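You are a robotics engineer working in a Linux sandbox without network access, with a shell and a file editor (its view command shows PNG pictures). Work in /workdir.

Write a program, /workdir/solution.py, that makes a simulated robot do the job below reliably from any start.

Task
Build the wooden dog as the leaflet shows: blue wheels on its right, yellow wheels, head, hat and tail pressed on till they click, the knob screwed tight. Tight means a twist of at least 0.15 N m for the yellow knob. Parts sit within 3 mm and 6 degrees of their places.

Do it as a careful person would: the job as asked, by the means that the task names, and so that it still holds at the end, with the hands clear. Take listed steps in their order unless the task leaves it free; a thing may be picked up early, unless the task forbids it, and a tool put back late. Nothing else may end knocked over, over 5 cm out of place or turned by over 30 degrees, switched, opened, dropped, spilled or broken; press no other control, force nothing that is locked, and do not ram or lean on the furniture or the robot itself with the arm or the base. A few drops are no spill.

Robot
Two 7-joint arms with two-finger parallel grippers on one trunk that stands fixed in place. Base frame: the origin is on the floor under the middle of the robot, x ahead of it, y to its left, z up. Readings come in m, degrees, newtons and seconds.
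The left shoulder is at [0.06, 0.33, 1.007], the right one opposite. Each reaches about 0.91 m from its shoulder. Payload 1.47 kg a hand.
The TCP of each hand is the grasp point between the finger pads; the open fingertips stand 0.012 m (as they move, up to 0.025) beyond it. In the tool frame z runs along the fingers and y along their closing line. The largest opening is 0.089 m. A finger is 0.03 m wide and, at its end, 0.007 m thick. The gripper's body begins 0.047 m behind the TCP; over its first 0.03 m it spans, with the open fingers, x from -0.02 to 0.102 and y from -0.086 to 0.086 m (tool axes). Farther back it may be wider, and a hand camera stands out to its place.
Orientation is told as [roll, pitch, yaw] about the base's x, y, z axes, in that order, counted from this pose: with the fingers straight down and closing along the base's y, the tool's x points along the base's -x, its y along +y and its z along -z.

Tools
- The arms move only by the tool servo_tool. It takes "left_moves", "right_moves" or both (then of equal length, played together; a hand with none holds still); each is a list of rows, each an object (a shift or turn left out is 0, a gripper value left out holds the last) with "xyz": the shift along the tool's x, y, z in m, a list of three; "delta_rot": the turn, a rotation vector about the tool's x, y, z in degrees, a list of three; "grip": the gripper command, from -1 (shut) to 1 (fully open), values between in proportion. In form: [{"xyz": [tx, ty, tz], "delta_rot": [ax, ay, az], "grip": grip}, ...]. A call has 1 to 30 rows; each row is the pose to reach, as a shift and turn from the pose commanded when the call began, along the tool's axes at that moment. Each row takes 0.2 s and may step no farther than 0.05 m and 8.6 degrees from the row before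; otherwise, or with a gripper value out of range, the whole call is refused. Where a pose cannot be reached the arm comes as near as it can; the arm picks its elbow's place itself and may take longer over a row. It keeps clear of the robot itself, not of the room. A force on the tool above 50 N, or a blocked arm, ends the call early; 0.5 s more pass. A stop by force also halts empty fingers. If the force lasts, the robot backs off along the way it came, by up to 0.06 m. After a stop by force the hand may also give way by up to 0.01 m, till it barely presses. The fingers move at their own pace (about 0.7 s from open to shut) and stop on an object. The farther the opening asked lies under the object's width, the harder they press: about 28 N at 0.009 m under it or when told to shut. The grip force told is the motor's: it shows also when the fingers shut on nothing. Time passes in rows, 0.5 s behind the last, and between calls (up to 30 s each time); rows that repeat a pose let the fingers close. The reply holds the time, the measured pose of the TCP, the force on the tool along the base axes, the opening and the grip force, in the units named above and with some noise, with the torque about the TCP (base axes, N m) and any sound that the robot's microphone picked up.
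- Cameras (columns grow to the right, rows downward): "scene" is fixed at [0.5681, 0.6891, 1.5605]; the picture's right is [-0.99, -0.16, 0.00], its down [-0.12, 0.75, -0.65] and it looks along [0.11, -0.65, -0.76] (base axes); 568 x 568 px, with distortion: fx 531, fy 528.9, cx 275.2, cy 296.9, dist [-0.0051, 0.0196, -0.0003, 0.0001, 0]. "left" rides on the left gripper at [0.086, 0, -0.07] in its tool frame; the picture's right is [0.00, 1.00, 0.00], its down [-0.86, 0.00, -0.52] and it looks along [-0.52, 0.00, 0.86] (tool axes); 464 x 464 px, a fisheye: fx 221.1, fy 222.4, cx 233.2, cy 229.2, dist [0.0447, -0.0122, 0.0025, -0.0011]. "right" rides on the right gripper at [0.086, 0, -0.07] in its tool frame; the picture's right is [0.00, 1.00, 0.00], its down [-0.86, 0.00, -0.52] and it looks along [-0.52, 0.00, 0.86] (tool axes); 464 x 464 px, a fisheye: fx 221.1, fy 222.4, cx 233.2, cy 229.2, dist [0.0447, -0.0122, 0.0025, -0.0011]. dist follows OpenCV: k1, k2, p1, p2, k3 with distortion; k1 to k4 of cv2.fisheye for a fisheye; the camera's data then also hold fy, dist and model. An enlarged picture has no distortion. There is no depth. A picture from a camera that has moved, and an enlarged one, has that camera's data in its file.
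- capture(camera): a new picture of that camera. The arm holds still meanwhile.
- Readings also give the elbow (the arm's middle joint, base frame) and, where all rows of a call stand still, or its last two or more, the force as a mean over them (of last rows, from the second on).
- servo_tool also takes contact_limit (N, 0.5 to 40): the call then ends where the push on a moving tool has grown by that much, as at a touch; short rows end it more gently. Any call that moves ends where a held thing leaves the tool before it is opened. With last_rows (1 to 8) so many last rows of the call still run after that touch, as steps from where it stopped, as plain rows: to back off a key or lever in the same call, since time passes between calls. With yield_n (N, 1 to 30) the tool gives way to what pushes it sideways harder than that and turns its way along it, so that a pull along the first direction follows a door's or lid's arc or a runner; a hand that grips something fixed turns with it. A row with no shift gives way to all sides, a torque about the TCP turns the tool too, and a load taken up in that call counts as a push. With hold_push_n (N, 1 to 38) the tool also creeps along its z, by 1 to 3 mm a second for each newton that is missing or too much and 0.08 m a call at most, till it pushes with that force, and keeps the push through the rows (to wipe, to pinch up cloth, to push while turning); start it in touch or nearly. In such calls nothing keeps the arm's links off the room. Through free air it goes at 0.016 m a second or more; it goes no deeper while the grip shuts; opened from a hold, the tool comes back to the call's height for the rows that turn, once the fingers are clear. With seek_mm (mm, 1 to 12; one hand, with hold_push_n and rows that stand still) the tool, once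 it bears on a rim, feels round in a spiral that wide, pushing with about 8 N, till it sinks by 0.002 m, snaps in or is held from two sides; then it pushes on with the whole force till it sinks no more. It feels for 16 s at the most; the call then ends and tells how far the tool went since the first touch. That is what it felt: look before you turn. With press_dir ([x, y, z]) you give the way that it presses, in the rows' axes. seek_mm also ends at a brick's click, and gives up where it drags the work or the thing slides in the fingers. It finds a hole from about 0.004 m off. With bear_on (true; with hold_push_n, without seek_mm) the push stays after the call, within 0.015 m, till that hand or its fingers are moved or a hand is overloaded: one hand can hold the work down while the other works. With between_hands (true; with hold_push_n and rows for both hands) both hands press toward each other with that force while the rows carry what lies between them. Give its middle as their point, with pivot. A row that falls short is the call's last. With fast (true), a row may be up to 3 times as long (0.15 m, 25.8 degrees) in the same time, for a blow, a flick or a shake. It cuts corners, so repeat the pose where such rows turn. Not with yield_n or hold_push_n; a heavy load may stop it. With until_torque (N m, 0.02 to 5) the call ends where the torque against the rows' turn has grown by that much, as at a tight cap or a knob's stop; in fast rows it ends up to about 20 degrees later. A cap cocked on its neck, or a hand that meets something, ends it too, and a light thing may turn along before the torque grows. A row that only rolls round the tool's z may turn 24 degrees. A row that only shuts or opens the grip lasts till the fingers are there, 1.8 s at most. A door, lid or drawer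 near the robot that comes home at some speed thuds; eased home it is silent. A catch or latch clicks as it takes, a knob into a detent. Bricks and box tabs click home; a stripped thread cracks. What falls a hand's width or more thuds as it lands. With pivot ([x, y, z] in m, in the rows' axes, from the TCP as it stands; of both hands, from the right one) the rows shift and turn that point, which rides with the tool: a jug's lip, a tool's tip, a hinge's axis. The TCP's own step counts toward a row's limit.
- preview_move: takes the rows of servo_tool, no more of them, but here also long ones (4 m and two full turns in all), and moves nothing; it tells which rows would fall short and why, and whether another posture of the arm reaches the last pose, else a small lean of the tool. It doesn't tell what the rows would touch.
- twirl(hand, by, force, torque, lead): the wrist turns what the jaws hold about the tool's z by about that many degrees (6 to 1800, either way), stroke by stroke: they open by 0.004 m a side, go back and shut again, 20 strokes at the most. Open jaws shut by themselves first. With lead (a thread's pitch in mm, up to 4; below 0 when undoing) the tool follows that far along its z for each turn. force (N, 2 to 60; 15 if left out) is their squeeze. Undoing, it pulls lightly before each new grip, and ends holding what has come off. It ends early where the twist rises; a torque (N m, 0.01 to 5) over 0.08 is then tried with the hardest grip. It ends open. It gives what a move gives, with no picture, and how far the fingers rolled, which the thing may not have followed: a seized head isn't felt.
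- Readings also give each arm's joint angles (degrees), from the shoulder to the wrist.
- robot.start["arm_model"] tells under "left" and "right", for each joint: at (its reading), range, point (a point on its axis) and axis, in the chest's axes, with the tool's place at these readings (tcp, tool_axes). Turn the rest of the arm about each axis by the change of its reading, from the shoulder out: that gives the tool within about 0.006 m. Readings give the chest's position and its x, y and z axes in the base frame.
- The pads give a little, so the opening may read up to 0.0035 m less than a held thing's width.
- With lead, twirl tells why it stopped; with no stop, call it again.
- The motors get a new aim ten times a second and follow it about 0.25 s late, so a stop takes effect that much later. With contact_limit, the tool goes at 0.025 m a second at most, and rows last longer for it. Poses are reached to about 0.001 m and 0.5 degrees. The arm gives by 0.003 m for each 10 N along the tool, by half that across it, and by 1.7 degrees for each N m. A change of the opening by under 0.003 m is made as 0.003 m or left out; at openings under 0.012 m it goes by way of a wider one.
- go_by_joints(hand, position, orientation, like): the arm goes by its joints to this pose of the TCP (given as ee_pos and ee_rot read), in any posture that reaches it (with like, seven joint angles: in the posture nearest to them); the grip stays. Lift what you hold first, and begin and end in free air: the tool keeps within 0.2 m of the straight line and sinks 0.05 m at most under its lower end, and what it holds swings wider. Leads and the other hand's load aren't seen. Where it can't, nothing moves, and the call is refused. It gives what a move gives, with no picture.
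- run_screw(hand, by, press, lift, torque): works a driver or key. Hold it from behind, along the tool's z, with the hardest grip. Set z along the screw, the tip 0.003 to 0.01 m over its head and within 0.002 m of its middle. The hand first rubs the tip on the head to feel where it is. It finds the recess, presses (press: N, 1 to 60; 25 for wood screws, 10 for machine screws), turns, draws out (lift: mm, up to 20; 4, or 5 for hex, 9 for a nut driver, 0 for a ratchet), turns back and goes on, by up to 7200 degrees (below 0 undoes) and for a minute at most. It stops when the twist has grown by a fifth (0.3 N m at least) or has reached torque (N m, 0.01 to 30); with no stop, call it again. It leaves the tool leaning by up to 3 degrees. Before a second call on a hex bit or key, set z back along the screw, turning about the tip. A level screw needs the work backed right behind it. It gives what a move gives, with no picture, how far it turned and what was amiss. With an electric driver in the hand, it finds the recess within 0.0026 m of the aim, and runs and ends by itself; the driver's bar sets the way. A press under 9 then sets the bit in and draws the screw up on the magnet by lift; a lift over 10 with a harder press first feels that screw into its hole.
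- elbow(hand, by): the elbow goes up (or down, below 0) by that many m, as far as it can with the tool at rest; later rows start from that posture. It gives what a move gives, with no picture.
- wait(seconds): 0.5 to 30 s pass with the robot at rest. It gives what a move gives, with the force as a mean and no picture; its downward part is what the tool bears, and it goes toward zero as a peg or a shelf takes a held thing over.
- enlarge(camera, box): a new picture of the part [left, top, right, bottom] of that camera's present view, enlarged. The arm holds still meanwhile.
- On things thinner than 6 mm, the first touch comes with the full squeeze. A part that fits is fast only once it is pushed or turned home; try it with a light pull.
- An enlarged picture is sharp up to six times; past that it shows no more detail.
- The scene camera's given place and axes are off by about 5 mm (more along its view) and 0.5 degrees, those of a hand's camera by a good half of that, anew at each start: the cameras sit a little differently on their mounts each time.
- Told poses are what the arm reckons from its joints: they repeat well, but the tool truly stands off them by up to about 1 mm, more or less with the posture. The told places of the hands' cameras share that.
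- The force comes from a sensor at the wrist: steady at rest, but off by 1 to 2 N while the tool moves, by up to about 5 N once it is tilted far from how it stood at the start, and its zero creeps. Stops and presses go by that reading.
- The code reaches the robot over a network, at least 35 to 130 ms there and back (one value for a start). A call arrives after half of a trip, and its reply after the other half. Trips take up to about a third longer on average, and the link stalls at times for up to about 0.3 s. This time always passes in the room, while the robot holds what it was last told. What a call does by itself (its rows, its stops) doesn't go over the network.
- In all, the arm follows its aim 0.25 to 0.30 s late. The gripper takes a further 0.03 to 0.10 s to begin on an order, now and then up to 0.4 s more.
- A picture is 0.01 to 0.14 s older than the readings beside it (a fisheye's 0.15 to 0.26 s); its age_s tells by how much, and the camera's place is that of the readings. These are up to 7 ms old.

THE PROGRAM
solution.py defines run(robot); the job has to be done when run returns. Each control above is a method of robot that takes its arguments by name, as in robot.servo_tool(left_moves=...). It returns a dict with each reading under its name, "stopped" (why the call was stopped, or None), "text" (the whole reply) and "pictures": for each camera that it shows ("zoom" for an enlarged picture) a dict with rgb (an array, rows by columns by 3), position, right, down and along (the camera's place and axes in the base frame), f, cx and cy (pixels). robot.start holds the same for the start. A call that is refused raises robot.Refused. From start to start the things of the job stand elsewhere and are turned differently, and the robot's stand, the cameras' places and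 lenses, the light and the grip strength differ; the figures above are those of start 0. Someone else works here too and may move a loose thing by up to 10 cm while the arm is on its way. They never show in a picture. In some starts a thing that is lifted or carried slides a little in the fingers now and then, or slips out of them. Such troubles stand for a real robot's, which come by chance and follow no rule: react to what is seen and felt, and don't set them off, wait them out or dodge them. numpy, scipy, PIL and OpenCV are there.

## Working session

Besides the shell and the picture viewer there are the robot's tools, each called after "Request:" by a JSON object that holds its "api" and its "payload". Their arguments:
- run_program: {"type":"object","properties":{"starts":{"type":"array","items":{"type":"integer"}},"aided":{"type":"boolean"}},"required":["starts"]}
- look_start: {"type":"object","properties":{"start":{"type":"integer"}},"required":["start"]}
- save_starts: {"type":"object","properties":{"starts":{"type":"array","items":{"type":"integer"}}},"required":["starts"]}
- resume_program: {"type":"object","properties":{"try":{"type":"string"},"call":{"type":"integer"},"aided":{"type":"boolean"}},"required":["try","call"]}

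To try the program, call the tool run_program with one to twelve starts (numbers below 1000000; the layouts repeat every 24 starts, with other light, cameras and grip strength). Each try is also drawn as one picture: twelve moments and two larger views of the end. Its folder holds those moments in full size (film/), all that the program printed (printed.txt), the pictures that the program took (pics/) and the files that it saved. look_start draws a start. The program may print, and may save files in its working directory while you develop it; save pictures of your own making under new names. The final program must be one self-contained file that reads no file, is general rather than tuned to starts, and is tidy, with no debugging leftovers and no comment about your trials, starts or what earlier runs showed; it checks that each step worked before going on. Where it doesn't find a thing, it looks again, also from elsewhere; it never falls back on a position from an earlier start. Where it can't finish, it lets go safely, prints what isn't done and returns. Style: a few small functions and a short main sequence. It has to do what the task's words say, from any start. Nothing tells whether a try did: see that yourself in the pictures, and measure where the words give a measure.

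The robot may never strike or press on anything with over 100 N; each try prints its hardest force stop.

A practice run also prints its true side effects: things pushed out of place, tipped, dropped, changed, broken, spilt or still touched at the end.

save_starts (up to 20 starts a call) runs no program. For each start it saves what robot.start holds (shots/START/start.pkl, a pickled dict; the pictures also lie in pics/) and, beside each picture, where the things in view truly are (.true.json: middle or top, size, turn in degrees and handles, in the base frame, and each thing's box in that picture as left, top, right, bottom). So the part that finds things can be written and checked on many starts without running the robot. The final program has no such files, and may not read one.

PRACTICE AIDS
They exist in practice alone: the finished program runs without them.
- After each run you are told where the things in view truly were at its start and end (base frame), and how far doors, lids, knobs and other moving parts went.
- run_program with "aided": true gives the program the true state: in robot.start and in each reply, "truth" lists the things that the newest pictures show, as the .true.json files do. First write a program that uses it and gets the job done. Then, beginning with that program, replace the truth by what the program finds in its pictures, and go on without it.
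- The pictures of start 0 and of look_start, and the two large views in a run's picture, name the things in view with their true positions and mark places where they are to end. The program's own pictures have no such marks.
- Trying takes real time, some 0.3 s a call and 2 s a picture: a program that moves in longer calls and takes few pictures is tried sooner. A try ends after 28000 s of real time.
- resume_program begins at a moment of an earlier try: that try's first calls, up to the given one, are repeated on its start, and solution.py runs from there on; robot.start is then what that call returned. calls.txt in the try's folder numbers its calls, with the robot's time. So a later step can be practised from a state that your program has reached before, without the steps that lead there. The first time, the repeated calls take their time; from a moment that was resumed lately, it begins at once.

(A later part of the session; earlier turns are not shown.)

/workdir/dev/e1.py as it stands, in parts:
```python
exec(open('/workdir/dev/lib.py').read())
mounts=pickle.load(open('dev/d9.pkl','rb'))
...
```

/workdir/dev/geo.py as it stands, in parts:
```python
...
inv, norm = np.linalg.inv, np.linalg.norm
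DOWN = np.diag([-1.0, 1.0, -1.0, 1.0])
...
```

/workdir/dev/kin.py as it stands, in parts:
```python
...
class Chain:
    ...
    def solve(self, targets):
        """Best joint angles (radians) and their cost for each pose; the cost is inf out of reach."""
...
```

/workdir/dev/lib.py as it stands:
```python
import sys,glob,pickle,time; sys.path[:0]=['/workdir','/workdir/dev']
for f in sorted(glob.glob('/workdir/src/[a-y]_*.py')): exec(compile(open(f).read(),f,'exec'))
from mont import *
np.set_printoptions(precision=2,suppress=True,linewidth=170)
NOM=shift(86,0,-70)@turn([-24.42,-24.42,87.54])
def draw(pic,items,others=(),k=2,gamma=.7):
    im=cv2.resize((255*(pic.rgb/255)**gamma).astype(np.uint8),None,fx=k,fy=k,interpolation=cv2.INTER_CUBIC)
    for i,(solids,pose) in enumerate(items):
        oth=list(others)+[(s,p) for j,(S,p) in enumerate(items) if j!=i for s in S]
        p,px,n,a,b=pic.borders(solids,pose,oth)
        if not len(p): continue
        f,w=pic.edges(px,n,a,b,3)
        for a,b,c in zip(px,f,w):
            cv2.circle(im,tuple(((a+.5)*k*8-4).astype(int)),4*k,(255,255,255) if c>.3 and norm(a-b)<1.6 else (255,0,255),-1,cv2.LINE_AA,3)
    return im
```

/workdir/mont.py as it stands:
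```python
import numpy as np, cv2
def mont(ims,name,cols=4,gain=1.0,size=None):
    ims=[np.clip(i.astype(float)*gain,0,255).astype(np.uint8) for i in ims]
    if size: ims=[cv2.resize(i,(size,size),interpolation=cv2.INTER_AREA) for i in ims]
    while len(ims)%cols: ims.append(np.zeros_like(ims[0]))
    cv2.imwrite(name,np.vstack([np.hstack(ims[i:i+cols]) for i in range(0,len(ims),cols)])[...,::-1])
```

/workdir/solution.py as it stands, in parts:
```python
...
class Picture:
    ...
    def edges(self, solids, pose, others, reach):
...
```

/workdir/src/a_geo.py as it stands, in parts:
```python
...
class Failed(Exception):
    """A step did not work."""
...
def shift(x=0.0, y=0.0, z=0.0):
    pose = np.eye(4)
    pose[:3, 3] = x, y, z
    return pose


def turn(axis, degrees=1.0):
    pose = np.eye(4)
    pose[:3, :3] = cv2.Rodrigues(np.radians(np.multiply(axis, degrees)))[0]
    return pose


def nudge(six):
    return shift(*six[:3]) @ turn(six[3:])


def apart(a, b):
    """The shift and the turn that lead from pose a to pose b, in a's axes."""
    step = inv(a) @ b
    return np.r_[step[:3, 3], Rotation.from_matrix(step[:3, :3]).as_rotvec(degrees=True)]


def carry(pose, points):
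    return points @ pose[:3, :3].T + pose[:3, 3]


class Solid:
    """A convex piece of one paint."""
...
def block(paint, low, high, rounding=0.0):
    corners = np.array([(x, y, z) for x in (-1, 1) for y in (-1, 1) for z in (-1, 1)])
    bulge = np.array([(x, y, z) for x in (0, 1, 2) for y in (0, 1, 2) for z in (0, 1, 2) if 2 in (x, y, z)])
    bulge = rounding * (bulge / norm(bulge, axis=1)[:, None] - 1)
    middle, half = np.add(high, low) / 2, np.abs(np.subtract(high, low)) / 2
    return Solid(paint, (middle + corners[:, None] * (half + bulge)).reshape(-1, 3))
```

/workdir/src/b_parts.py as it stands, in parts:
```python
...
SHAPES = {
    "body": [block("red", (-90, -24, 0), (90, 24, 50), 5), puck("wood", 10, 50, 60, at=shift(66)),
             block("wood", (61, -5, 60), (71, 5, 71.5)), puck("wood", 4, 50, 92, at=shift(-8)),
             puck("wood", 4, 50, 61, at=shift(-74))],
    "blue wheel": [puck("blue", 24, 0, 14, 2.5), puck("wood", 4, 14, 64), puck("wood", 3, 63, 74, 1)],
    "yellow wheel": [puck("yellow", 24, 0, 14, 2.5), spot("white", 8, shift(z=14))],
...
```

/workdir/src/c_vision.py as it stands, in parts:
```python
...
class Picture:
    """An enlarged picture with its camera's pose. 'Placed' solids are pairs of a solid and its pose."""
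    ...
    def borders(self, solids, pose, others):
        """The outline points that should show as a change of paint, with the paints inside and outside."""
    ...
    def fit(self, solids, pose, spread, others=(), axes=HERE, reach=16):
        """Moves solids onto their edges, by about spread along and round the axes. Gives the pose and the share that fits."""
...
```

```bash
cd /workdir && cat >> src/b_parts.py <<'E'

# Where a part may be pinched: the point, the width there, the turns of the closing line about z, and a cost.
ALL_ROUND, ACROSS, LENGTHWISE = range(0, 360, 15), (0, 180), (90, 270)
PINCHES = {
    "body": [((-8, 0, 80), 8, ALL_ROUND, 0)],
    "blue wheel": [((0, 0, 48), 8, ALL_ROUND, 0)],
    "yellow wheel": [((0, 0, 7), 48, ALL_ROUND, 0)],
    "saddle": [((0, 0, 14), 58, ACROSS, 0), ((0, 0, 18), 50, LENGTHWISE, 1)],
    "drum": [((0, 0, 15), 40, ALL_ROUND, 0)],
    "knob": [((0, 0, 11), 27.5, ALL_ROUND, 0)],
    "collar": [((0, 0, 6), 38, ALL_ROUND, 0)],
    "head": [((0, 0, 24), 46, ACROSS, 0), ((11.5, 0, 17), 71, LENGTHWISE, 0.5)],
    "ears": [((0, 0, 24), 58.4, ACROSS, 0), ((0, 0, 32), 23.4, LENGTHWISE, 1)],
    "hat": [((0, 0, 11), 24, ALL_ROUND, 0)],
    "tail": [((0, 0, 11), 20, ALL_ROUND, 0)],
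}
SEATS = {"saddle": shift(-8, 0, 34), "drum": shift(-8, 0, 55), "knob": shift(-8, 0, 81), "collar": shift(66, 0, 50),
         "head": shift(66, 0, 60), "ears": shift(66, 0, 72), "hat": shift(66, 0, 107), "tail": shift(-74, 0, 50)}


class Thing:
    def __init__(self, kind, pose):
        self.kind, self.pose, self.solids = kind, pose, list(SHAPES[kind])

    def placed(self):
        return [(solid, self.pose) for solid in self.solids]

    def points(self, pose=None):
        return carry(self.pose if pose is None else pose, np.concatenate([solid.points for solid in self.solids]))
E
cat > src/d_arm.py <<'E'


# ---------------------------------------------------------------- the arms

OPEN, SLACK = 88.9, 14


def finger_reach(opening):
    """How far the fingertips stand beyond the TCP."""
    return np.sqrt(55 ** 2 - (opening / 2 - 9) ** 2) - 30


def hand_boxes(narrow, wide):
    """The room that the hand takes up, in tool axes, while its fingers go from one opening to the other."""
    tip, inner, outer = finger_reach(narrow), narrow / 2, wide / 2
    finger = [((-15.5, inner, tip - 12), (15.5, outer + 7.5, tip)), ((-15.5, inner, tip - 42), (15.5, outer + 13, tip - 12)),
              ((-15, inner, tip - 58), (15, outer + 28, tip - 42)), ((-15, inner, -95), (15, outer + 48, tip - 58))]
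    mirrored = [(np.multiply(low, (1, -1, 1)), np.multiply(high, (1, -1, 1))) for low, high in finger]
    return finger + mirrored + [((-24, -51, -82), (32, 51, -45)), ((-57, -45, -135), (40, 45, -82)),
                                ((40, -16, -100), (114, 16, -64)), ((-45, -45, -260), (45, 45, -135))]


def hand_points(narrow, wide):
    clouds = []
    for low, high in hand_boxes(narrow, wide):
        spacing = 6 if high[2] > -25 else 14
        ticks = [np.linspace(a, b, int(abs(b - a) / spacing) + 2) for a, b in zip(low, high)]
        grid = np.stack(np.meshgrid(*ticks), -1).reshape(-1, 3)
        clouds.append(grid[((grid == low) | (grid == high)).any(1)])
    return np.concatenate(clouds)


class Arm:
    def __init__(self, robot, side):
        self.robot, self.side, self.reading = robot, side, robot.start
        model, chest = robot.start["arm_model"][side], np.array(robot.start["chest position"])
        self.at, self.range = np.radians(model["at"]), np.radians(model["range"])
        self.points, self.axes = 1000 * (model["point"] + chest), np.array(model["axis"])
        self.tool = shift(*1000 * (model["tcp"] + chest))
        self.tool[:3, :3] = Rotation.from_matrix(np.transpose(model["tool_axes"])).as_matrix()
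        self.shoulder, self.sign = self.points[1], np.sign(self.points[1, 1])
        self.lens = robot.start["pictures"][side]
        camera = shift(*1000 * np.array(self.lens["position"]))
        camera[:3, :3] = Rotation.from_matrix(np.transpose([self.lens[axis] for axis in ("right", "down", "along")])).as_matrix()
        self.mount = inv(self.pose) @ camera

    def __getitem__(self, name):
        return np.array(self.reading[f"{self.side}_{name}"])

    @property
    def pose(self):
        pose = shift(*1000 * self["ee_pos"])
        pose[:3, :3] = Rotation.from_euler("xyz", self["ee_rot"], degrees=True).as_matrix()
        return pose @ DOWN

    @property
    def opening(self):
        return 1000 * float(self["opening"])

    def forward(self, q):
        """For rows of joint angles: the tool's axes and place, and each joint's point and axis."""
        R, t, points, axes = np.tile(np.eye(3), (len(q), 1, 1)), np.zeros((len(q), 3)), [], []
        for j in range(7):
            points.append(R @ self.points[j] + t)
            axes.append(R @ self.axes[j])
            R = R @ Rotation.from_rotvec(np.outer(q[:, j] - self.at[j], self.axes[j])).as_matrix()
            t = points[-1] - R @ self.points[j]
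        return R @ self.tool[:3, :3], R @ self.tool[:3, 3] + t, np.stack(points, 1), np.stack(axes, 1)

    def posture(self, pose):
        """Easy joint angles (radians) for a pose of the tool, or None."""
        q = np.radians([[0, 20, 0, 90, 0, 60, 0], [-40, 40, 50, 90, -45, 60, 0], [40, 40, -50, 90, 45, 60, 0],
                        [0, 30, 0, 100, 0, -45, 0]])
        wrist = pose[:3, 3] - 247 * pose[:3, 2] - self.shoulder
        q[:, 0] += np.arctan2(wrist[1], wrist[0])
        q[:, [0, 2, 4]] *= np.sign(self.axes[0][2])
        R, t, points, axes = self.forward(q)
        twist = Rotation.from_matrix(pose[:3, :3] @ R.transpose(0, 2, 1)).as_quat()
        q[:, 6] += 2 * np.arctan2((twist[:, :3] * axes[:, 6]).sum(1), twist[:, 3])
        for _ in range(25):
            R, t, points, axes = self.forward(q)
            miss = np.hstack([pose[:3, 3] - t, 200 * Rotation.from_matrix(pose[:3, :3] @ R.transpose(0, 2, 1)).as_rotvec()])
            J = np.concatenate([np.cross(axes, t[:, None] - points), 200 * axes], 2)
            JJ = J.transpose(0, 2, 1) @ J
            change = (J @ np.linalg.solve(JJ + 200 * np.eye(6), miss[..., None]))[..., 0]
            q = q + change / np.maximum(1, 2 * np.abs(change).max(1, keepdims=True))
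        q = (q + np.pi) % (2 * np.pi) - np.pi
        room = np.degrees(np.minimum(q - self.range[:, 0], self.range[:, 1] - q).min(1))
        cost = 3 / np.maximum(room, 1) + 20 / np.sqrt(np.abs(np.linalg.eigvalsh(JJ)[:, 0]) + 1) - points[:, 3, 2] / 500
        cost[(norm(miss, axis=1) > 0.5) | (room < 5)] = np.inf
        return q[cost.argmin()] if np.isfinite(cost.min()) else None

    def strain(self, poses):
        """A rough cost of poses of the tool: stretched out, leaning far over, or with the wrist wound up."""
        wrist = poses[..., :3, 3] - 247 * poses[..., :3, 2] - self.shoulder
        length = norm(wrist, axis=-1)
        ahead = (wrist * poses[..., :3, 2]).sum(-1) / length
        spare = 645 + 76 * np.sqrt(1 - ahead ** 2) - length
        cost = 20 / np.maximum(spare, 1) + 0.15 * (1 - (wrist * poses[..., :3, 0]).sum(-1) / length) ** 2
        cost += 2 * (1 + poses[..., 2, 2]) ** 2 + 4 * np.minimum(ahead, 0) ** 2
        return np.where((spare > 12) & (length > 270) & (poses[..., 2, 2] < -0.35), cost, np.inf)

    def rows(self, rows, **options):
        self.reading = self.robot.servo_tool(**{self.side + "_moves": rows}, **options)
        return self.reading["stopped"]

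    def follow(self, poses, pace=35, **options):
        """Takes the tool through the poses along straight lines and lets it rest. Gives the reason of a stop."""
        path = [self.pose]
        for pose in poses:
            start, step = path[-1], apart(path[-1], pose)
            count = int(max(norm(step[:3]) / pace, norm(step[3:]) / 7)) + 1
            path += [start @ nudge(step * (i + 1) / count) for i in range(count)]
        for first in range(0, len(path) - 1, 20):
            steps = [apart(path[first], pose) for pose in path[first + 1:first + 21]]
            rows = [dict(xyz=list(step[:3] / 1000), delta_rot=list(step[3:])) for step in steps]
            if self.rows(rows + rows[-1:], **options):
                return self.reading["stopped"]

    def go(self, *poses, pace=35, within=0.5):
        """Like follow, through free air, and makes sure of the last pose."""
        for _ in range(4):
            if self.follow(poses, pace):
                raise Failed(f"the {self.side} arm was stopped: {self.reading['stopped']}")
            miss, poses = norm(apart(self.pose, poses[-1]) * (1, 1, 1, 1.5, 1.5, 1.5)), poses[-1:]
            if miss < within:
                return
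        if miss > within + 2:
            raise Failed(f"the {self.side} arm fell short")

    def jump(self, pose):
        like = self.posture(pose)
        try:
            self.reading = self.robot.go_by_joints(
                hand=self.side, position=list(pose[:3, 3] / 1000), **({} if like is None else dict(like=list(np.degrees(like)))),
                orientation=list(Rotation.from_matrix((pose @ DOWN)[:3, :3]).as_euler("xyz", degrees=True)))
        except self.robot.Refused as refusal:
            raise Failed(f"the {self.side} arm found no way: {refusal}")

    def grip(self, opening):
        self.rows([dict(grip=float(np.clip(2 * opening / OPEN - 1, -1, 1)))] * 2)

    def push(self, newtons, rows=8, **options):
        """Pushes straight down with that force."""
        return self.rows([dict(xyz=[0, 0, 0])] * rows, hold_push_n=newtons, press_dir=list(-self.pose[2, :3]), **options)

    def placed(self):
        return [(block("hand", low, high), self.pose) for low, high in hand_boxes(self.opening - 1, self.opening + 3)[:9]]

    def look(self, points):
        """A picture, at rest, of the part of the fisheye's view that holds the points."""
        self.reading = self.robot.wait(seconds=0.5)
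        seen = carry(inv(self.pose @ self.mount), points)
        aside = norm(seen[:, :2], axis=1, keepdims=True) + 1e-9
        flat = np.clip(self.lens["f"] * np.arctan2(aside, seen[:, 2:]) * seen[:, :2] / aside, (-150, -210), (150, 110))
        half = np.clip(np.ptp(flat, axis=0).max() / 2 + 8, 40, 150)
        middle = np.clip((flat.min(0) + flat.max(0)) / 2, half - 215, 215 - half) + (self.lens["cx"], self.lens["cy"])
        box = np.r_[middle.round() - round(half), middle.round() + round(half)].astype(int).tolist()
        return Picture(self.robot.enlarge(camera=self.side, box=box)["pictures"]["zoom"], self.pose @ self.mount)

    def calibrate(self):
        """Finds the camera's true place on the hand from a picture of the open fingertips."""
        outline = (13.3, 12), (15.3, 10), (15.3, -25)
        tips = [Solid("black", [(end * x, side * (self.opening / 2 + y), z) for end in (-1, 1) for y in (1, 7.4) for x, z in outline])
                for side in (-1, 1)]
        rest = [(block("hand", (-20, side * 49, -60), (20, side * 70, -4)), self.pose) for side in (-1, 1)]
        rest.append((block("hand", (-20, -70, -80), (20, 70, -15)), self.pose))
        picture = self.look(carry(self.pose, 1.2 * np.concatenate([tip.points for tip in tips])))
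        pose, share = picture.fit(tips, self.pose, (5, 5, 5, 0.01, 0.01, 0.01), rest, reach=40)
        if share > 0.7:
            self.mount = inv(pose) @ picture.pose
        return share > 0.7
E
cat > src/e_bench.py <<'E'


# ---------------------------------------------------------------- the bench

TABLE, TRAY_FLOOR, TRAY_RIM, TRAY_HALF = 705, 710, 719, np.array([135, 150])
CORNER, SIZE = np.array([250, -850]), (1700, 900)


def cells(points):
    """The row and the column of points in the bench's maps, which have a cell for each square mm."""
    at = np.rint(points[..., :2] - CORNER).astype(np.int32)
    return np.clip(at[..., 1], 0, SIZE[0] - 1), np.clip(at[..., 0], 0, SIZE[1] - 1)


def covered(points):
    mask = np.zeros(SIZE, np.uint8)
    cv2.fillConvexPoly(mask, cv2.convexHull(np.stack(cells(points)[::-1], 1)), 1)
    return mask > 0


def tray_corners(tray, inset=0):
    return carry(tray, np.array([(x, y, 0) for x in (-1, 1) for y in (-1, 1)]) * np.r_[TRAY_HALF - inset, 0])


class Bench:
    """The trays and the things on the table, and where they leave room."""

    def __init__(self, trays):
        self.things, self.ground = [], np.full(SIZE, TABLE, np.float32)
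        for tray in trays:
            self.ground[covered(tray_corners(tray))] = TRAY_RIM
            self.ground[covered(tray_corners(tray, 6))] = TRAY_FLOOR
        corners = np.concatenate([tray_corners(tray) for tray in trays])
        self.usable = covered(corners)
        self.back = corners[:, 0].max()
        behind = np.arange(SIZE[1]) + CORNER[0] - self.back
        self.clutter = TABLE + np.interp(behind, (8, 10, 40, 110), (0, 65, 75, 280)).astype(np.float32)

    def heights(self, without=()):
        heights = np.maximum(self.ground, self.clutter)
        for thing in self.things:
            for solid, pose in thing.placed() if thing not in without else ():
                points = carry(pose, solid.points)
                under = covered(points)
                heights[under] = np.maximum(heights[under], points[:, 2].max())
        return heights

    def widened(self, margins, without=()):
        heights = self.heights(without)
        return np.dstack([cv2.dilate(heights, cv2.getStructuringElement(cv2.MORPH_ELLIPSE, (2 * m + 1,) * 2)) for m in margins])

    def settle(self, thing, pose):
        """The pose, moved up or down till the thing rests on the table or the tray under its middle."""
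        points = thing.points(pose)
        floor = TRAY_FLOOR if np.median(self.ground[cells(points)]) > TABLE else TABLE
        return shift(z=floor - points[:, 2].min()) @ pose

    def sites(self, thing, rests, cost, count=40):
        """Poses in which the thing would rest with room round it, the best first, and their costs."""
        blocked = (self.heights() > TRAY_FLOOR) | ~self.usable
        room = cv2.distanceTransform(np.uint8(~blocked), cv2.DIST_L2, 5)
        places = np.array([(x, y, 0) for x in range(380, 800, 12) for y in range(-480, 481, 12)], float)
        places = places[room[cells(places)] > 15]
        found = []
        for rest in rests:
            points = thing.points(rest)
            middle = (points.min(0) + points.max(0)) / 2 * (1, 1, 0)
            hull = points[ConvexHull(points[:, :2]).vertices] - middle
            shadow = np.argwhere(covered(hull + (700, 0, 0))[::6, ::6])[:, ::-1] * 6 + CORNER - (700, 0)
            spare = room[cells(places[:, None, :2] + np.r_[shadow, hull[::4, :2]])].min(1)
            costs = np.where(spare > 5, 12 / (spare + 0.1) + cost(places), np.inf)
            found += [(costs[i], shift(*places[i] - middle) @ rest) for i in costs.argsort()[:12:3] if np.isfinite(costs[i])]
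        found = sorted(found, key=lambda site: site[0])[:count]
        return np.array([self.settle(thing, pose) for _, pose in found]).reshape(-1, 4, 4), np.array([c for c, _ in found])


def lifts(heights, poses, points):
    """How far each pose would have to rise for its points to clear each map of heights."""
    result = np.empty((len(poses), heights.shape[2]))
    for i in range(0, len(poses), 200):
        some = poses[i:i + 200].astype(np.float32)
        cloud = points.astype(np.float32) @ some[:, :3, :3].transpose(0, 2, 1) + some[:, None, :3, 3]
        result[i:i + 200] = (heights[cells(cloud)] - cloud[..., 2:]).max(1)
    return result


def grips_of(kind):
    """The poses of the tool in a part's frame that pinch it, with their widths and costs."""
    grips = []
    for point, width, yaws, extra in PINCHES[kind]:
        for tilt in (0, 15, -15, 30, -30, 45, -45, 60, -60, 95, -95, 135, -135):
            for aside, depth, cost in ((0, 11, 0), (0, 7.5, 0.1), (0, 4, 0.3), (0, 1, 1), (0, -1.5, 3), (6, 5, 0.6), (-6, 5, 0.6)):
                tool = turn(Y, tilt) @ DOWN @ shift(aside, 0, depth - finger_reach(width))
                grips += [(shift(*point) @ turn(Z, yaw) @ tool, width, extra + cost + abs(tilt) / 100) for yaw in yaws]
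    return [np.array(column) for column in zip(*grips)]


def hand_costs(arms, heights, poses, widths):
    """For each arm, the cost of having the opened hand at each pose: infinite where it can't be."""
    costs = np.array([arm.strain(poses) for arm in arms])
    for width in set(widths.flat):
        some = np.isfinite(costs).any(0) & (widths == width)
        unique, index = np.unique(poses[some].round(2) + 0.0, axis=0, return_inverse=True)
        touching = lifts(heights, unique, hand_points(width, width + SLACK)) > -1.5
        costs[:, some] += np.where(touching, (np.inf, 2, 0.7, 0.2), 0).sum(1)[index.ravel()]
    return costs


def transfers(arms, bench, thing, start, goals):
    """The grips that take the thing at start, their widths, and the cost for each arm, goal and grip."""
    grips, widths, costs = grips_of(thing.kind)
    heights = bench.widened((1, 3, 6, 11), [thing])
    costs = costs + hand_costs(arms, heights, start @ grips, widths)
    some = np.isfinite(costs).any(0)
    ends = goals[:, None] @ grips[some]
    return grips[some], widths[some], costs[:, None, some] + hand_costs(arms, heights, ends, np.tile(widths[some], (len(goals), 1)))
E
python - <<'E'
import numpy as np
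for w in (0,8,20,48,71,88.9): print(w,12+np.sqrt(55**2-(35.465-(88.9-w)/2)**2)-42.04,np.sqrt(55 ** 2 - (w / 2 - 9) ** 2) - 30)
import pickle
s=pickle.load(open('/workdir/shots/0/start.pkl','rb')); print(list(s)); print({k:v for k,v in s['pictures']['left'].items() if k!='rgb'}); print(np.array(s['arm_model']['left']['point']), s['arm_model']['left']['range'])
E
```

```text
0 24.221125817660656 24.258639865002145
8 24.733622985886193 24.772255750516614
20 24.950633520627854 24.99090833947008
48 22.870771823892348 22.91502622129181
71 18.14666594608928 18.194916744403656
88.9 11.998479694203972 12.051129592437825
['stopped', 'text', 'clock', 'left_ee_pos', 'left_ee_rot', 'left_wrist_force', 'left_wrist_torque', 'left_opening', 'left_grasp_force', 'left_joint angles', 'left_elbow', 'right_ee_pos', 'right_ee_rot', 'right_wrist_force', 'right_wrist_torque', 'right_opening', 'right_grasp_force', 'right_joint angles', 'right_elbow', 'chest position', 'chest axes', 'pictures', 'arm_model']
{'position': array([0.29  , 0.108 , 1.1407]), 'right': array([6.e-04, 1.e+00, 6.e-04]), 'down': array([ 8.563e-01, -7.000e-04,  5.164e-01]), 'along': array([ 5.164e-01,  2.000e-04, -8.563e-01]), 'f': 221.1, 'cx': 233.2, 'cy': 229.2, 'fy': 222.4, 'dist': array([ 0.0447, -0.0122,  0.0025, -0.0011]), 'model': 'fisheye', 'age_s': 0.205}
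[[0.06   0.33   0.    ]
 [0.06   0.33   0.    ]
 [0.0118 0.4156 0.276 ]
 [0.051  0.3848 0.2924]
 [0.3193 0.1591 0.3111]
 [0.3193 0.1591 0.3111]
 [0.3761 0.1086 0.2141]] [[-175.0, 175.0], [-116.0, 118.0], [-175.0, 175.0], [-3.0, 181.0], [-175.0, 175.0], [-95.0, 178.0], [-175.0, 175.0]]
```

```bash
cd /workdir && python - <<'E'
import re
s=open('src/d_arm.py').read()
s=s.replace('''def hand_points(narrow, wide):
    clouds = []
    for low, high in hand_boxes(narrow, wide):
        spacing = 6 if high[2] > -25 else 14
        ticks = [np.linspace(a, b, int(abs(b - a) / spacing) + 2) for a, b in zip(low, high)]
        grid = np.stack(np.meshgrid(*ticks), -1).reshape(-1, 3)
        clouds.append(grid[((grid == low) | (grid == high)).any(1)])
    return np.concatenate(clouds)
''','''def box_points(low, high, spacing=14):
    ticks = [np.linspace(a, b, int(abs(b - a) / spacing) + 2) for a, b in zip(low, high)]
    grid = np.stack(np.meshgrid(*ticks), -1).reshape(-1, 3)
    return grid[((grid == low) | (grid == high)).any(1)]


def hand_points(narrow, wide):
    return np.concatenate([box_points(low, high, 6 if high[2] > -25 else 14) for low, high in hand_boxes(narrow, wide)])
''')
s=s.replace('''    def rows(self, rows, **options):''','''    def way(self, goal):
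        """Poses along the straight line to the goal, turning the way round that the wrist allows."""
        def bearing(place):
            return np.degrees(np.arctan2(*(place - self.shoulder)[1::-1])) + 180

        def numbers(pose):
            lean = np.cross(pose[:3, 2], Z)
            lean *= np.degrees(np.arctan2(norm(lean), -pose[2, 2])) / (norm(lean) + 1e-12)
            yaw = apart(HERE, turn(-lean) @ pose @ DOWN)[5]
            return np.r_[pose[:3, 3], lean, (yaw - bearing(pose[:3, 3]) + 180) % 360 - 180]

        ends = numbers(self.pose), numbers(goal)
        count = int(np.abs((ends[1] - ends[0]) / (30, 30, 30, 12, 12, 12, 12)).max()) + 2
        return np.array([nudge(n[:6]) @ turn(Z, n[6] + bearing(n[:3])) @ DOWN for n in np.linspace(*ends, count)])

    def rows(self, rows, **options):''')
open('src/d_arm.py','w').write(s)
E
cat > dev/trace.py <<'E'


# ---- dev tracing
import pickle, time, traceback
LOG = open('log.txt', 'w'); VIEWS = []
np.set_printoptions(precision=2, suppress=True, linewidth=200)
def log(*a): print(*a, file=LOG, flush=True)
class Traced:
    def __init__(self, robot): self.r, self.start, self.Refused, self.n, self.truth = robot, robot.start, robot.Refused, 0, {}
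    def __getattr__(self, name):
        def call(**k):
            try: out = getattr(self.r, name)(**k)
            except self.Refused as e:
                log('      REFUSED', name, e); raise
            self.n += 1
            if 'truth' in out: self.truth = out['truth']
            side = k.get('hand') or ('left' if 'left_moves' in k else 'right' if 'right_moves' in k else None)
            odd = [l for l in out['text'].split('\n') if not l.startswith(('clock', 'left_', 'right_', 'chest', 'left joints', 'right joints'))]
            opts = {a: b for a, b in k.items() if a not in ('left_moves', 'right_moves', 'hand', 'position', 'orientation', 'like', 'press_dir')}
            if side and (opts or odd or out['stopped'] or VERBOSE):
                log('     #%d t%.0f' % (self.n, out['clock']), name[:5], side[0], opts or '', 1000 * np.array(out[side + '_ee_pos']), 'F', out[side + '_wrist_force'], 'T', out[side + '_wrist_torque'],
                    'w%.1f g%.0f' % (1000 * out[side + '_opening'], out[side + '_grasp_force']), out['stopped'] or '', ' | '.join(odd))
            return out
        return call
VERBOSE = False
_init, _fit = Picture.__init__, Picture.fit
def init(self, data, pose):
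    _init(self, data, pose); self.view = dict(data={k: data[k] for k in ('rgb', 'f', 'cx', 'cy')}, pose=pose, fits=[]); self.id = len(VIEWS); VIEWS.append(self.id); self.save()
def save(self): pickle.dump(self.view, open('v%03d.pkl' % self.id, 'wb'))
def fit(self, solids, pose, spread, others=(), axes=HERE, **k):
    out = _fit(self, solids, pose, spread, others, axes, **k)
    pack = lambda S: [(s.paint, s.points.astype(np.float32), p) for s, p in S]
    if len(self.view['fits']) < 12:
        self.view['fits'].append(dict(solids=pack([(s, HERE) for s in solids]), start=pose, spread=spread, others=pack(others), axes=axes, pose=out[0], share=out[1])); self.save()
    log('    v%d fit' % self.id, solids[0].paint, len(solids), 'share %.2f' % out[1], 'at', out[0][:3, 3], 'moved', np.r_[axes[:3, :3].T @ (out[0][:3, 3] - pose[:3, 3]), axes[:3, :3].T @ pose[:3, :3] @ apart(pose, out[0])[3:]])
    return out
Picture.__init__, Picture.fit, Picture.save = init, fit, save
_run = run
def run(robot):
    try: _run(Traced(robot))
    except Exception: log(traceback.format_exc()); print(traceback.format_exc()[-600:])
E
cat > dev/show.py <<'E'
"""show.py RUNDIR n n n ... : overlays of the fits in saved views"""
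exec(open('/workdir/dev/lib.py').read())
def load(run,i):
    v=pickle.load(open(f'{run}/v{int(i):03d}.pkl','rb')); p=Picture(v['data'],v['pose'])
    for f in v['fits']:
        f['solids']=[Solid(a,b) for a,b,c in f['solids']]; f['others']=[(Solid(a,b),c) for a,b,c in f['others']]
    return p,v['fits']
if __name__=='__main__' and len(sys.argv)>2:
    run=glob.glob('/workdir/runs/'+sys.argv[1])[0]; ims=[]
    for i in sys.argv[2:]:
        p,F=load(run,i); im=(255*(p.rgb/255)**.7).astype(np.uint8).copy()
        for f in F:
            pts,px,n,a,b=p.borders(f['solids'],f['pose'],f['others'])
            if not len(px): continue
            g,w=p.edges(px,n,a,b,3)
            for a,b,c in zip(px,g,w): cv2.circle(im,tuple((a*8).astype(int)),5,(255,255,255) if c>.3 and norm(a-b)<1.6 else (255,0,255),-1,cv2.LINE_AA,3)
        cv2.putText(im,i,(5,20),0,.7,(0,255,0),2); ims.append(im)
    mont(ims,'/workdir/pics/a.png',min(4,len(ims)))
E
cat > dev/aided.py <<'E'

SH={'wooden dog body':'body','blue wheel with axle':'blue wheel','gold dog collar':'collar','pair of dog ears':'ears','green saddle':'saddle','little drum':'drum','yellow wheel':'yellow wheel','wooden dog head':'head','yellow knob':'knob','wooden dog tail':'tail','little blue hat':'hat'}
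def true_bench(truth, trays):
    bench = Bench(trays)
    for t in truth:
        if t['name'] in SH:
            th = Thing(SH[t['name']], HERE); P = th.points(); c = (P.min(0) + P.max(0)) / 2
            R = turn(Z, t['yaw'] + 180)
            if t['tilt'] > 45: R = R @ (turn(X, 90) if th.kind == 'head' else turn(Y, t['tilt']))
            th.pose = shift(*1000 * np.array(t['centre'])) @ R @ shift(*-c); bench.things.append(th)
    return bench
E
cat > dev/t4.py <<'E'

RESTING, HELD = (8, 8, 0.7, 0.3, 0.3, 8), (3, 0.3, 2, 1, 4, 1)
class Builder:
    def __init__(self, robot):
        self.robot = robot; self.arms = [Arm(robot, "left"), Arm(robot, "right")]; self.working = None
    def park(self, arm):
        pose = shift(450, 450 * arm.sign, 1000) @ turn(Z, 180) @ DOWN
        if norm(apart(arm.pose, pose)) > 10:
            self.travel(arm, pose)
    def travel(self, arm, pose, held=None):
        points = hand_points(arm.opening, arm.opening)
        if held:
            own = held.points(HERE)
            points = np.r_[points, carry(inv(arm.pose) @ held.pose, box_points(own.min(0), own.max(0)))]; grip = inv(arm.pose) @ held.pose
        way = arm.way(pose)
        clear = way[:, 2, 3] + lifts(self.bench.widened([12], [held]), way, points)[:, 0] + 12
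        end = shift(z=max(clear[-1] - pose[2, 3], 0)) @ pose
        way[:, 2, 3] = np.maximum(way[:, 2, 3], clear.max())
        arm.go(*way, end, within=3)
        if held: held.pose = arm.pose @ grip
    def others(self, arm, thing):
        return arm.placed() + [p for t in self.bench.things if t is not thing and norm(t.pose[:3, 3] - thing.pose[:3, 3]) < 220 for p in t.placed()]
    def locate(self, arm, picture, thing, spread=RESTING, axes=HERE):
        thing.pose, share = picture.fit(thing.solids, thing.pose, spread, self.others(arm, thing), axes)
        return share
    def choose(self, thing, goals, extra=0):
        grips, widths, costs = transfers(self.arms, self.bench, thing, thing.pose, goals)
        costs = costs + np.reshape(extra, (-1, 1))
        for i in np.argsort(costs, axis=None)[:60]:
            a, goal, g = np.unravel_index(i, costs.shape)
            arm = self.arms[a]
            if np.isfinite(costs[a, goal, g]) and all(arm.posture(p @ grips[g]) is not None for p in (thing.pose, goals[goal])):
                log('   plan', thing.kind, arm.side, 'cost %.2f' % costs[a, goal, g], 'grip', apart(DOWN, grips[g]), 'goal', goals[goal][:3, 3])
                return arm, grips[g], widths[g], goals[goal]
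        raise Failed('no plan')
    def take(self, thing, goals, extra=0):
        log('TAKE', thing.kind, self.robot.n)
        arm, grip, width, goal = self.choose(thing, goals, extra)
        for other in self.arms:
            if other is not arm: self.park(other)
        arm.grip(OPEN)
        self.travel(arm, shift(z=30) @ thing.pose @ grip @ shift(z=-45))
        picture = arm.look(np.r_[thing.points(shift(-15, -15) @ thing.pose), thing.points(shift(15, 15) @ thing.pose)])
        self.locate(arm, picture, thing)
        arm.grip(width + SLACK)
        self.travel(arm, thing.pose @ grip)
        arm.go(shift(z=arm.pose[2, 3] - (thing.pose @ grip)[2, 3]) @ thing.pose @ grip)
        arm.follow([thing.pose @ grip], pace=4, contact_limit=6)
        arm.grip(0)
        log('    gripped', arm.opening, width, apart(arm.pose, thing.pose @ grip))
        thing.pose = arm.pose @ inv(grip)
        return arm, goal
    def measure(self, arm, thing, *targets):
        picture = arm.look(np.concatenate([t.points() for t in (thing,) + targets]))
        self.locate(arm, picture, thing, HELD, arm.pose)
        for t in targets: self.locate(arm, picture, t)
    def lower(self, arm, thing, goal, entry):
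        hold = inv(thing.pose) @ arm.pose
        arm.go(shift(z=thing.pose[2, 3] - goal[2, 3]) @ goal @ hold, shift(z=entry + 3) @ goal @ hold, within=0.35)
        stop = arm.follow([shift(z=max(entry - 5, 2)) @ goal @ hold], pace=1.5, contact_limit=3)
        if not stop and entry > 9: stop = arm.follow([shift(z=3) @ goal @ hold], pace=3, contact_limit=4)
        if not stop: stop = arm.follow([shift(z=-3) @ goal @ hold], pace=1, contact_limit=3)
        thing.pose = arm.pose @ inv(hold); log('    lowered', apart(goal, thing.pose))
        return hold
    def release(self, arm, thing):
        arm.grip(arm.opening + SLACK)
        self.travel(arm, shift(z=30) @ arm.pose)
def spun(pose, step=15): return np.array([pose @ turn(Z, a) for a in range(0, 360, step)])
def run(robot):
    B = Builder(robot); import json
    trays = [shift(644, -279) @ turn(Z, 1), shift(640, 304) @ turn(Z, -8)]
    B.bench = true_bench(TRUTH, trays); get = lambda k: [t for t in B.bench.things if t.kind == k]
    for arm in B.arms:
        arm.jump(shift(660, 300 * arm.sign, 900) @ turn(Z, 180) @ turn(Y, 45) @ DOWN); log('cal', arm.calibrate(), apart(shift(86,0,-70)@turn([-24.42,-24.42,87.54]), arm.mount))
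    body = get('body')[0]
    sites, costs = B.bench.sites(body, [turn(Z, a) @ turn(X, 90) for a in range(0, 360, 30)], lambda p: np.hypot(p[:, 0] - 560, p[:, 1]) / 200)
    sites = shift(z=14) @ sites
    site = B.choose(body, sites, costs)[3]
    blues = get('blue wheel')
    for wheel, x in zip(blues, (60, -60)):
        goal = shift(*carry(site, np.array([x, -38, 12])))
        arm, goal = B.take(wheel, spun(goal))
        B.travel(arm, goal @ inv(wheel.pose) @ arm.pose, wheel); B.measure(arm, wheel)
        B.lower(arm, wheel, goal, 0); B.release(arm, wheel)
    arm, goal = B.take(body, site[None])
    B.travel(arm, shift(z=70) @ goal @ shift(z=-45) @ inv(body.pose) @ arm.pose, body); B.measure(arm, body, *blues)
    a, b = (w.pose[:3, 3] for w in blues); log('spacing', norm(a - b))
    goal = shift(*(a + b) / 2) @ turn(Z, np.degrees(np.arctan2(*(a - b)[1::-1]))) @ turn(X, 90) @ shift(0, 38, -12)
    B.lower(arm, body, goal, 60); log('BODY DOWN', robot.n)
    arm.look(body.points()); B.release(arm, body)
    B.locate(arm, arm.look(body.points()), body)
    for wheel, x in zip(get('yellow wheel'), (60, -60)):
        seat = lambda: body.pose @ shift(x, 26, 12) @ turn(X, -90)
        arm, goal = B.take(wheel, spun(seat())); rel = inv(body.pose) @ goal
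        B.travel(arm, goal @ inv(wheel.pose) @ arm.pose, wheel); B.measure(arm, wheel, body)
        goal = body.pose @ rel
        hold = B.lower(arm, wheel, goal, 10); log('WHEEL DOWN', robot.n)
        for f in (5, 10, 15, 20, 25, 30, 35):
            arm.push(f, 5); log('   ', f, apart(goal, arm.pose @ inv(hold)))
        arm.go(goal @ hold, within=2); wheel.pose = goal
        B.release(arm, wheel); picture = arm.look(body.points()); B.locate(arm, picture, body); B.locate(arm, picture, wheel, (1, 1, 3, 1, 1, 1))
    log('END', robot.n)
E
cat > dev/mk.py <<'E'
"""mk.py extra files... : builds solution.py from src + extras (+ tracing)"""
import sys,glob,json
args=sys.argv[1:]
s=''.join(open(f).read() for f in sorted(glob.glob('/workdir/src/[a-z]_*.py')))
for a in args:
    if a.startswith('truth='):
        n=a[6:]; seen={}
        for c in ('scene','left','right'):
            for t in json.load(open(f'/workdir/shots/{n}/pics/000_{c}.true.json'))['things']: seen[t['name'],tuple(t.get('centre',[]))]=t
        s+='\nTRUTH='+repr([{k:t[k] for k in ('name','centre','yaw','tilt')} for t in seen.values() if 'tilt' in t])+'\n'
    else: s+=open(f'/workdir/dev/{a}.py').read()
open('/workdir/solution.py','w').write(s)
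E
python dev/mk.py aided truth=0 t4 trace && grep -o "{'name': 'tray[^}]*}" solution.py; cat > dev/e3.py <<'E'
exec(open('/workdir/solution.py').read().split('# ---- dev tracing')[0])
import pickle,time
np.set_printoptions(precision=2, suppress=True, linewidth=200)
log=print
class R: start=pickle.load(open('/workdir/shots/0/start.pkl','rb'))
B=Builder(R); B.bench=true_bench(TRUTH,[shift(644, -279) @ turn(Z, 1), shift(640, 304) @ turn(Z, -8)]); get = lambda k: [t for t in B.bench.things if t.kind == k]
body = get('body')[0]; t=time.time()
sites, costs = B.bench.sites(body, [turn(Z, a) @ turn(X, 90) for a in range(0, 360, 30)], lambda p: np.hypot(p[:, 0] - 560, p[:, 1]) / 200)
print(len(sites),costs[:10],time.time()-t)
site = B.choose(body, shift(z=14) @ sites, costs)[3]; print(site,time.time()-t)
B.choose(get('blue wheel')[0],spun(shift(*carry(site, np.array([60, -38, 12]))))); print(time.time()-t)
E
python dev/e3.py
```

```text
{'name': 'tray of dog parts', 'centre': [0.644, -0.279, 0.712], 'yaw': -89.0, 'tilt': 0}
16 [1.1  1.18 1.18 1.35 1.49 1.5  1.56 1.6  1.62 1.79] 0.24039745330810547
   plan body right cost 2.35 grip [  3.13   8.43 -89.74  23.51  40.73 -56.77] goal [599.13  35.5  743.  ]
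[[ -0.5    0.    -0.87 599.13]
 [ -0.87  -0.     0.5   35.5 ]
 [  0.     1.     0.   743.  ]
 [  0.     0.     0.     1.  ]] 0.8539156913757324
   plan blue wheel left cost 0.40 grip [  2.52  -2.52 -61.3  -17.65   7.31 134.05] goal [558.74 -10.46 705.  ]
1.3054580688476562
```

```bash
cd /workdir && python - <<'E'
import json,numpy as np
c=json.load(open('start0/pics/000_scene.json')); 
R=np.array([c['right'],c['down'],c['along']]).T; o=np.array(c['position'])
P=[]
for u,v in ((226,352),(364,382),(331,550),(166,503)):
    d=R@np.array([(u-c['cx'])/c['f'],(v-c['cy'])/c['f'],1]); P.append((o+d*(.719-o[2])/d[2])[:2]*1000)
P=np.array(P); print(P.round(),P.mean(0),np.degrees(np.arctan2(*(P[0]-P[1]+P[3]-P[2])[::-1])))
E
```

```text
[[758. 124.]
 [492. 148.]
 [524. 447.]
 [786. 420.]] [640.1794572  284.46762064] -5.468830289476622
```

```bash
cd /workdir && sed -i 's/shift(640, 304) @ turn(Z, -8)/shift(640, 285) @ turn(Z, -5.5)/' dev/t4.py dev/e3.py && python dev/mk.py aided truth=0 t4 trace && python dev/e3.py
```

```text
9 [1.38 1.5  1.56 1.62 1.94 2.15 2.59 2.97 3.17] 0.23383116722106934
   plan body right cost 2.62 grip [  3.13   8.43 -89.74  23.51  40.73 -56.77] goal [599.13  23.5  743.  ]
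[[ -0.5    0.    -0.87 599.13]
 [ -0.87  -0.     0.5   23.5 ]
 [  0.     1.     0.   743.  ]
 [  0.     0.     0.     1.  ]] 0.7070679664611816
   plan blue wheel left cost 0.40 grip [  2.52  -2.52 -61.3  -17.65   7.31 134.05] goal [558.74 -22.46 705.  ]
1.1706349849700928
```

Request:
{"api": "run_program", "payload": {"starts": [0]}}

```text
start 0: the program ran to its end; ended at 77 s after 49 calls; force stops 0; side effects: pup axle2 is still touched; picture: runs/010_start0/film.png
truly, at the start (base frame, m): wooden dog body middle [0.699, -0.006, 0.751], turned -6.0 degrees; blue wheel with axle middle [0.673, 0.153, 0.747], turned 115.0 degrees; blue wheel with axle middle [0.716, 0.307, 0.747], turned 121.0 degrees; gold dog collar middle [0.641, 0.399, 0.715], turned 51.0 degrees; pair of dog ears middle [0.685, -0.219, 0.727], turned 54.0 degrees; green saddle middle [0.567, -0.111, 0.718], turned 179.0 degrees; little drum middle [0.615, -0.467, 0.718], turned -91.0 degrees; yellow wheel middle [0.545, 0.204, 0.717], turned 44.0 degrees; yellow wheel middle [0.588, 0.312, 0.717], turned 16.0 degrees; wooden dog head middle [0.588, -0.248, 0.733], turned 17.0 degrees; yellow knob middle [0.69, -0.373, 0.721], turned 164.0 degrees; wooden dog tail middle [0.707, 0.404, 0.719], turned -6.0 degrees; little blue hat middle [0.726, -0.329, 0.723], turned 92.0 degrees; tray of dog parts middle [0.644, -0.279, 0.712], turned -89.0 degrees
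truly, at the end (base frame, m): wooden dog body middle [0.699, -0.006, 0.751], turned -6.0 degrees; blue wheel with axle middle [0.559, -0.023, 0.742], turned 105.0 degrees; blue wheel with axle middle [0.624, 0.079, 0.743], turned 87.0 degrees; gold dog collar middle [0.641, 0.399, 0.715], turned 51.0 degrees; pair of dog ears middle [0.685, -0.219, 0.727], turned 54.0 degrees; green saddle middle [0.567, -0.111, 0.718], turned 179.0 degrees; little drum middle [0.615, -0.467, 0.718], turned -91.0 degrees; yellow wheel middle [0.545, 0.204, 0.717], turned 44.0 degrees; yellow wheel middle [0.588, 0.312, 0.717], turned 16.0 degrees; wooden dog head middle [0.588, -0.248, 0.733], turned 17.0 degrees; yellow knob middle [0.69, -0.373, 0.721], turned 164.0 degrees; wooden dog tail middle [0.707, 0.406, 0.719], turned 59.0 degrees; little blue hat middle [0.726, -0.329, 0.723], turned 92.0 degrees; left birch drawer middle [0.631, 0.044, 0.591], slid to 0.0 (shut 0.0, open 0.304); tray of wheels middle [0.645, 0.276, 0.712], turned -96.0 degrees; blue stacking ring middle [0.835, -0.17, 0.714], turned -90.0 degrees
truly, parts that move: top grey drawer slides from 0 (shut) to 296 (open) mm: 0 at the start, 0 to 0 on the way, 0 at the end; left birch drawer slides from 0 (shut) to 304 (open) mm: 0 at the start, 0 to 0 on the way, 0 at the end
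ine 704, in run
    try: _run(Traced(robot))
         ~~~~^^^^^^^^^^^^^^^
  File "solution.py", line 646, in run
    B.lower(arm, wheel, goal, 0); B.release(arm, wheel)
    ~~~~~~~^^^^^^^^^^^^^^^^^^^^^
  File "solution.py", line 621, in lower
    arm.go(shift(z=thing.pose[2, 3] - goal[2, 3]) @ goal @ hold, shift(z=entry + 3) @ goal @ hold, within=0.35)
    ~~~~~~^^^^^^^^^^^^^^^^^^^^^^^^^^^^^^^^^^^^^^^^^^^^^^^^^^^^^^^^^^^^^^^^^^^^^^^^^^^^^^^^^^^^^^^^^^^^^^^^^^^^^
  File "solution.py", line 390, in go
    raise Failed(f"the {self.side} arm fell short")
<run_path>.Failed: the left arm fell short
```

```bash
cd /workdir && cut -c1-230 runs/010_start0/log.txt | grep -v '"yaw\|^  File\|^    ~\|wait' | head -50; python dev/show.py '010*' 0 1 2 3 4 5
```

```text
    v0 fit black 2 share 1.00 at [661.51 300.73 894.98] moved [ 1.51  0.43 -4.92  0.   -0.    0.  ]
cal True [ 0.03 -0.07 -4.9   0.07  0.    0.08]
    v1 fit black 2 share 0.85 at [ 660.14 -294.78  898.78] moved [ 0.44  4.82 -1.62  0.    0.    0.  ]
cal True [ 4.77  0.72 -3.01  0.11  0.03 -0.01]
   plan body right cost 2.62 grip [  3.13   8.43 -89.74  23.51  40.73 -56.77] goal [599.13  23.5  743.  ]
TAKE blue wheel 6
   plan blue wheel left cost 0.40 grip [  2.52  -2.52 -61.3  -17.65   7.31 134.05] goal [558.74 -22.46 705.  ]
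    v2 fit blue 3 share 0.92 at [672.16 153.14 709.84] moved [-0.84  0.14 -0.16 -0.02  0.15 -0.32]
     #18 t33 servo l {'contact_limit': 6} [669.7 154.7 771. ] F [0.3, 0.0, -0.5] T [-0.01, 0.03, -0.01] w22.3 g0  
    gripped 7.9 8 [-0.63  0.57 -0.22 -0.17  0.07 -0.  ]
    v3 fit blue 3 share 0.79 at [557.14 -22.27 718.05] moved [ 0.44  0.22 -0.78 -0.11  0.22  0.07]
     #27 t44 servo l {'contact_limit': 3} [555.8 -20.9 768. ] F [0.3, -0.1, -0.9] T [0.0, 0.03, -0.01] w7.9 g28  
     #28 t46 servo l {'contact_limit': 3} [555.8 -21.  765.9] F [0.2, 0.0, 0.0] T [0.0, 0.02, 0.0] w7.9 g28 stopped in row 6 (left hand): the force on the tool changed by as much as was asked; the commanded pose now lies on the ro
    lowered [ 0.56 -0.25  0.25 -0.12 -0.14 -0.12]
TAKE blue wheel 30
   plan blue wheel left cost 0.42 grip [  1.78  -3.09 -61.3  -15.69   9.06 119.2 ] goal [618.74  81.46 705.  ]
    v4 fit blue 3 share 0.88 at [715.72 306.16 709.88] moved [-0.28 -0.84 -0.12 -0.09  0.11  0.47]
     #41 t67 servo l {'contact_limit': 6} [712.2 305.9 771.4] F [0.3, -0.2, -0.4] T [0.03, 0.05, 0.0] w22.3 g0  
    gripped 7.9 8 [ 0.02 -0.16  0.22 -0.29  0.29  0.  ]
    v5 fit blue 3 share 0.71 at [619.14  81.26 717.16] moved [ 0.34 -0.04  0.25 -0.08  6.33 -0.04]
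Traceback (most recent call last):
<run_path>.Failed: the left arm fell short
```

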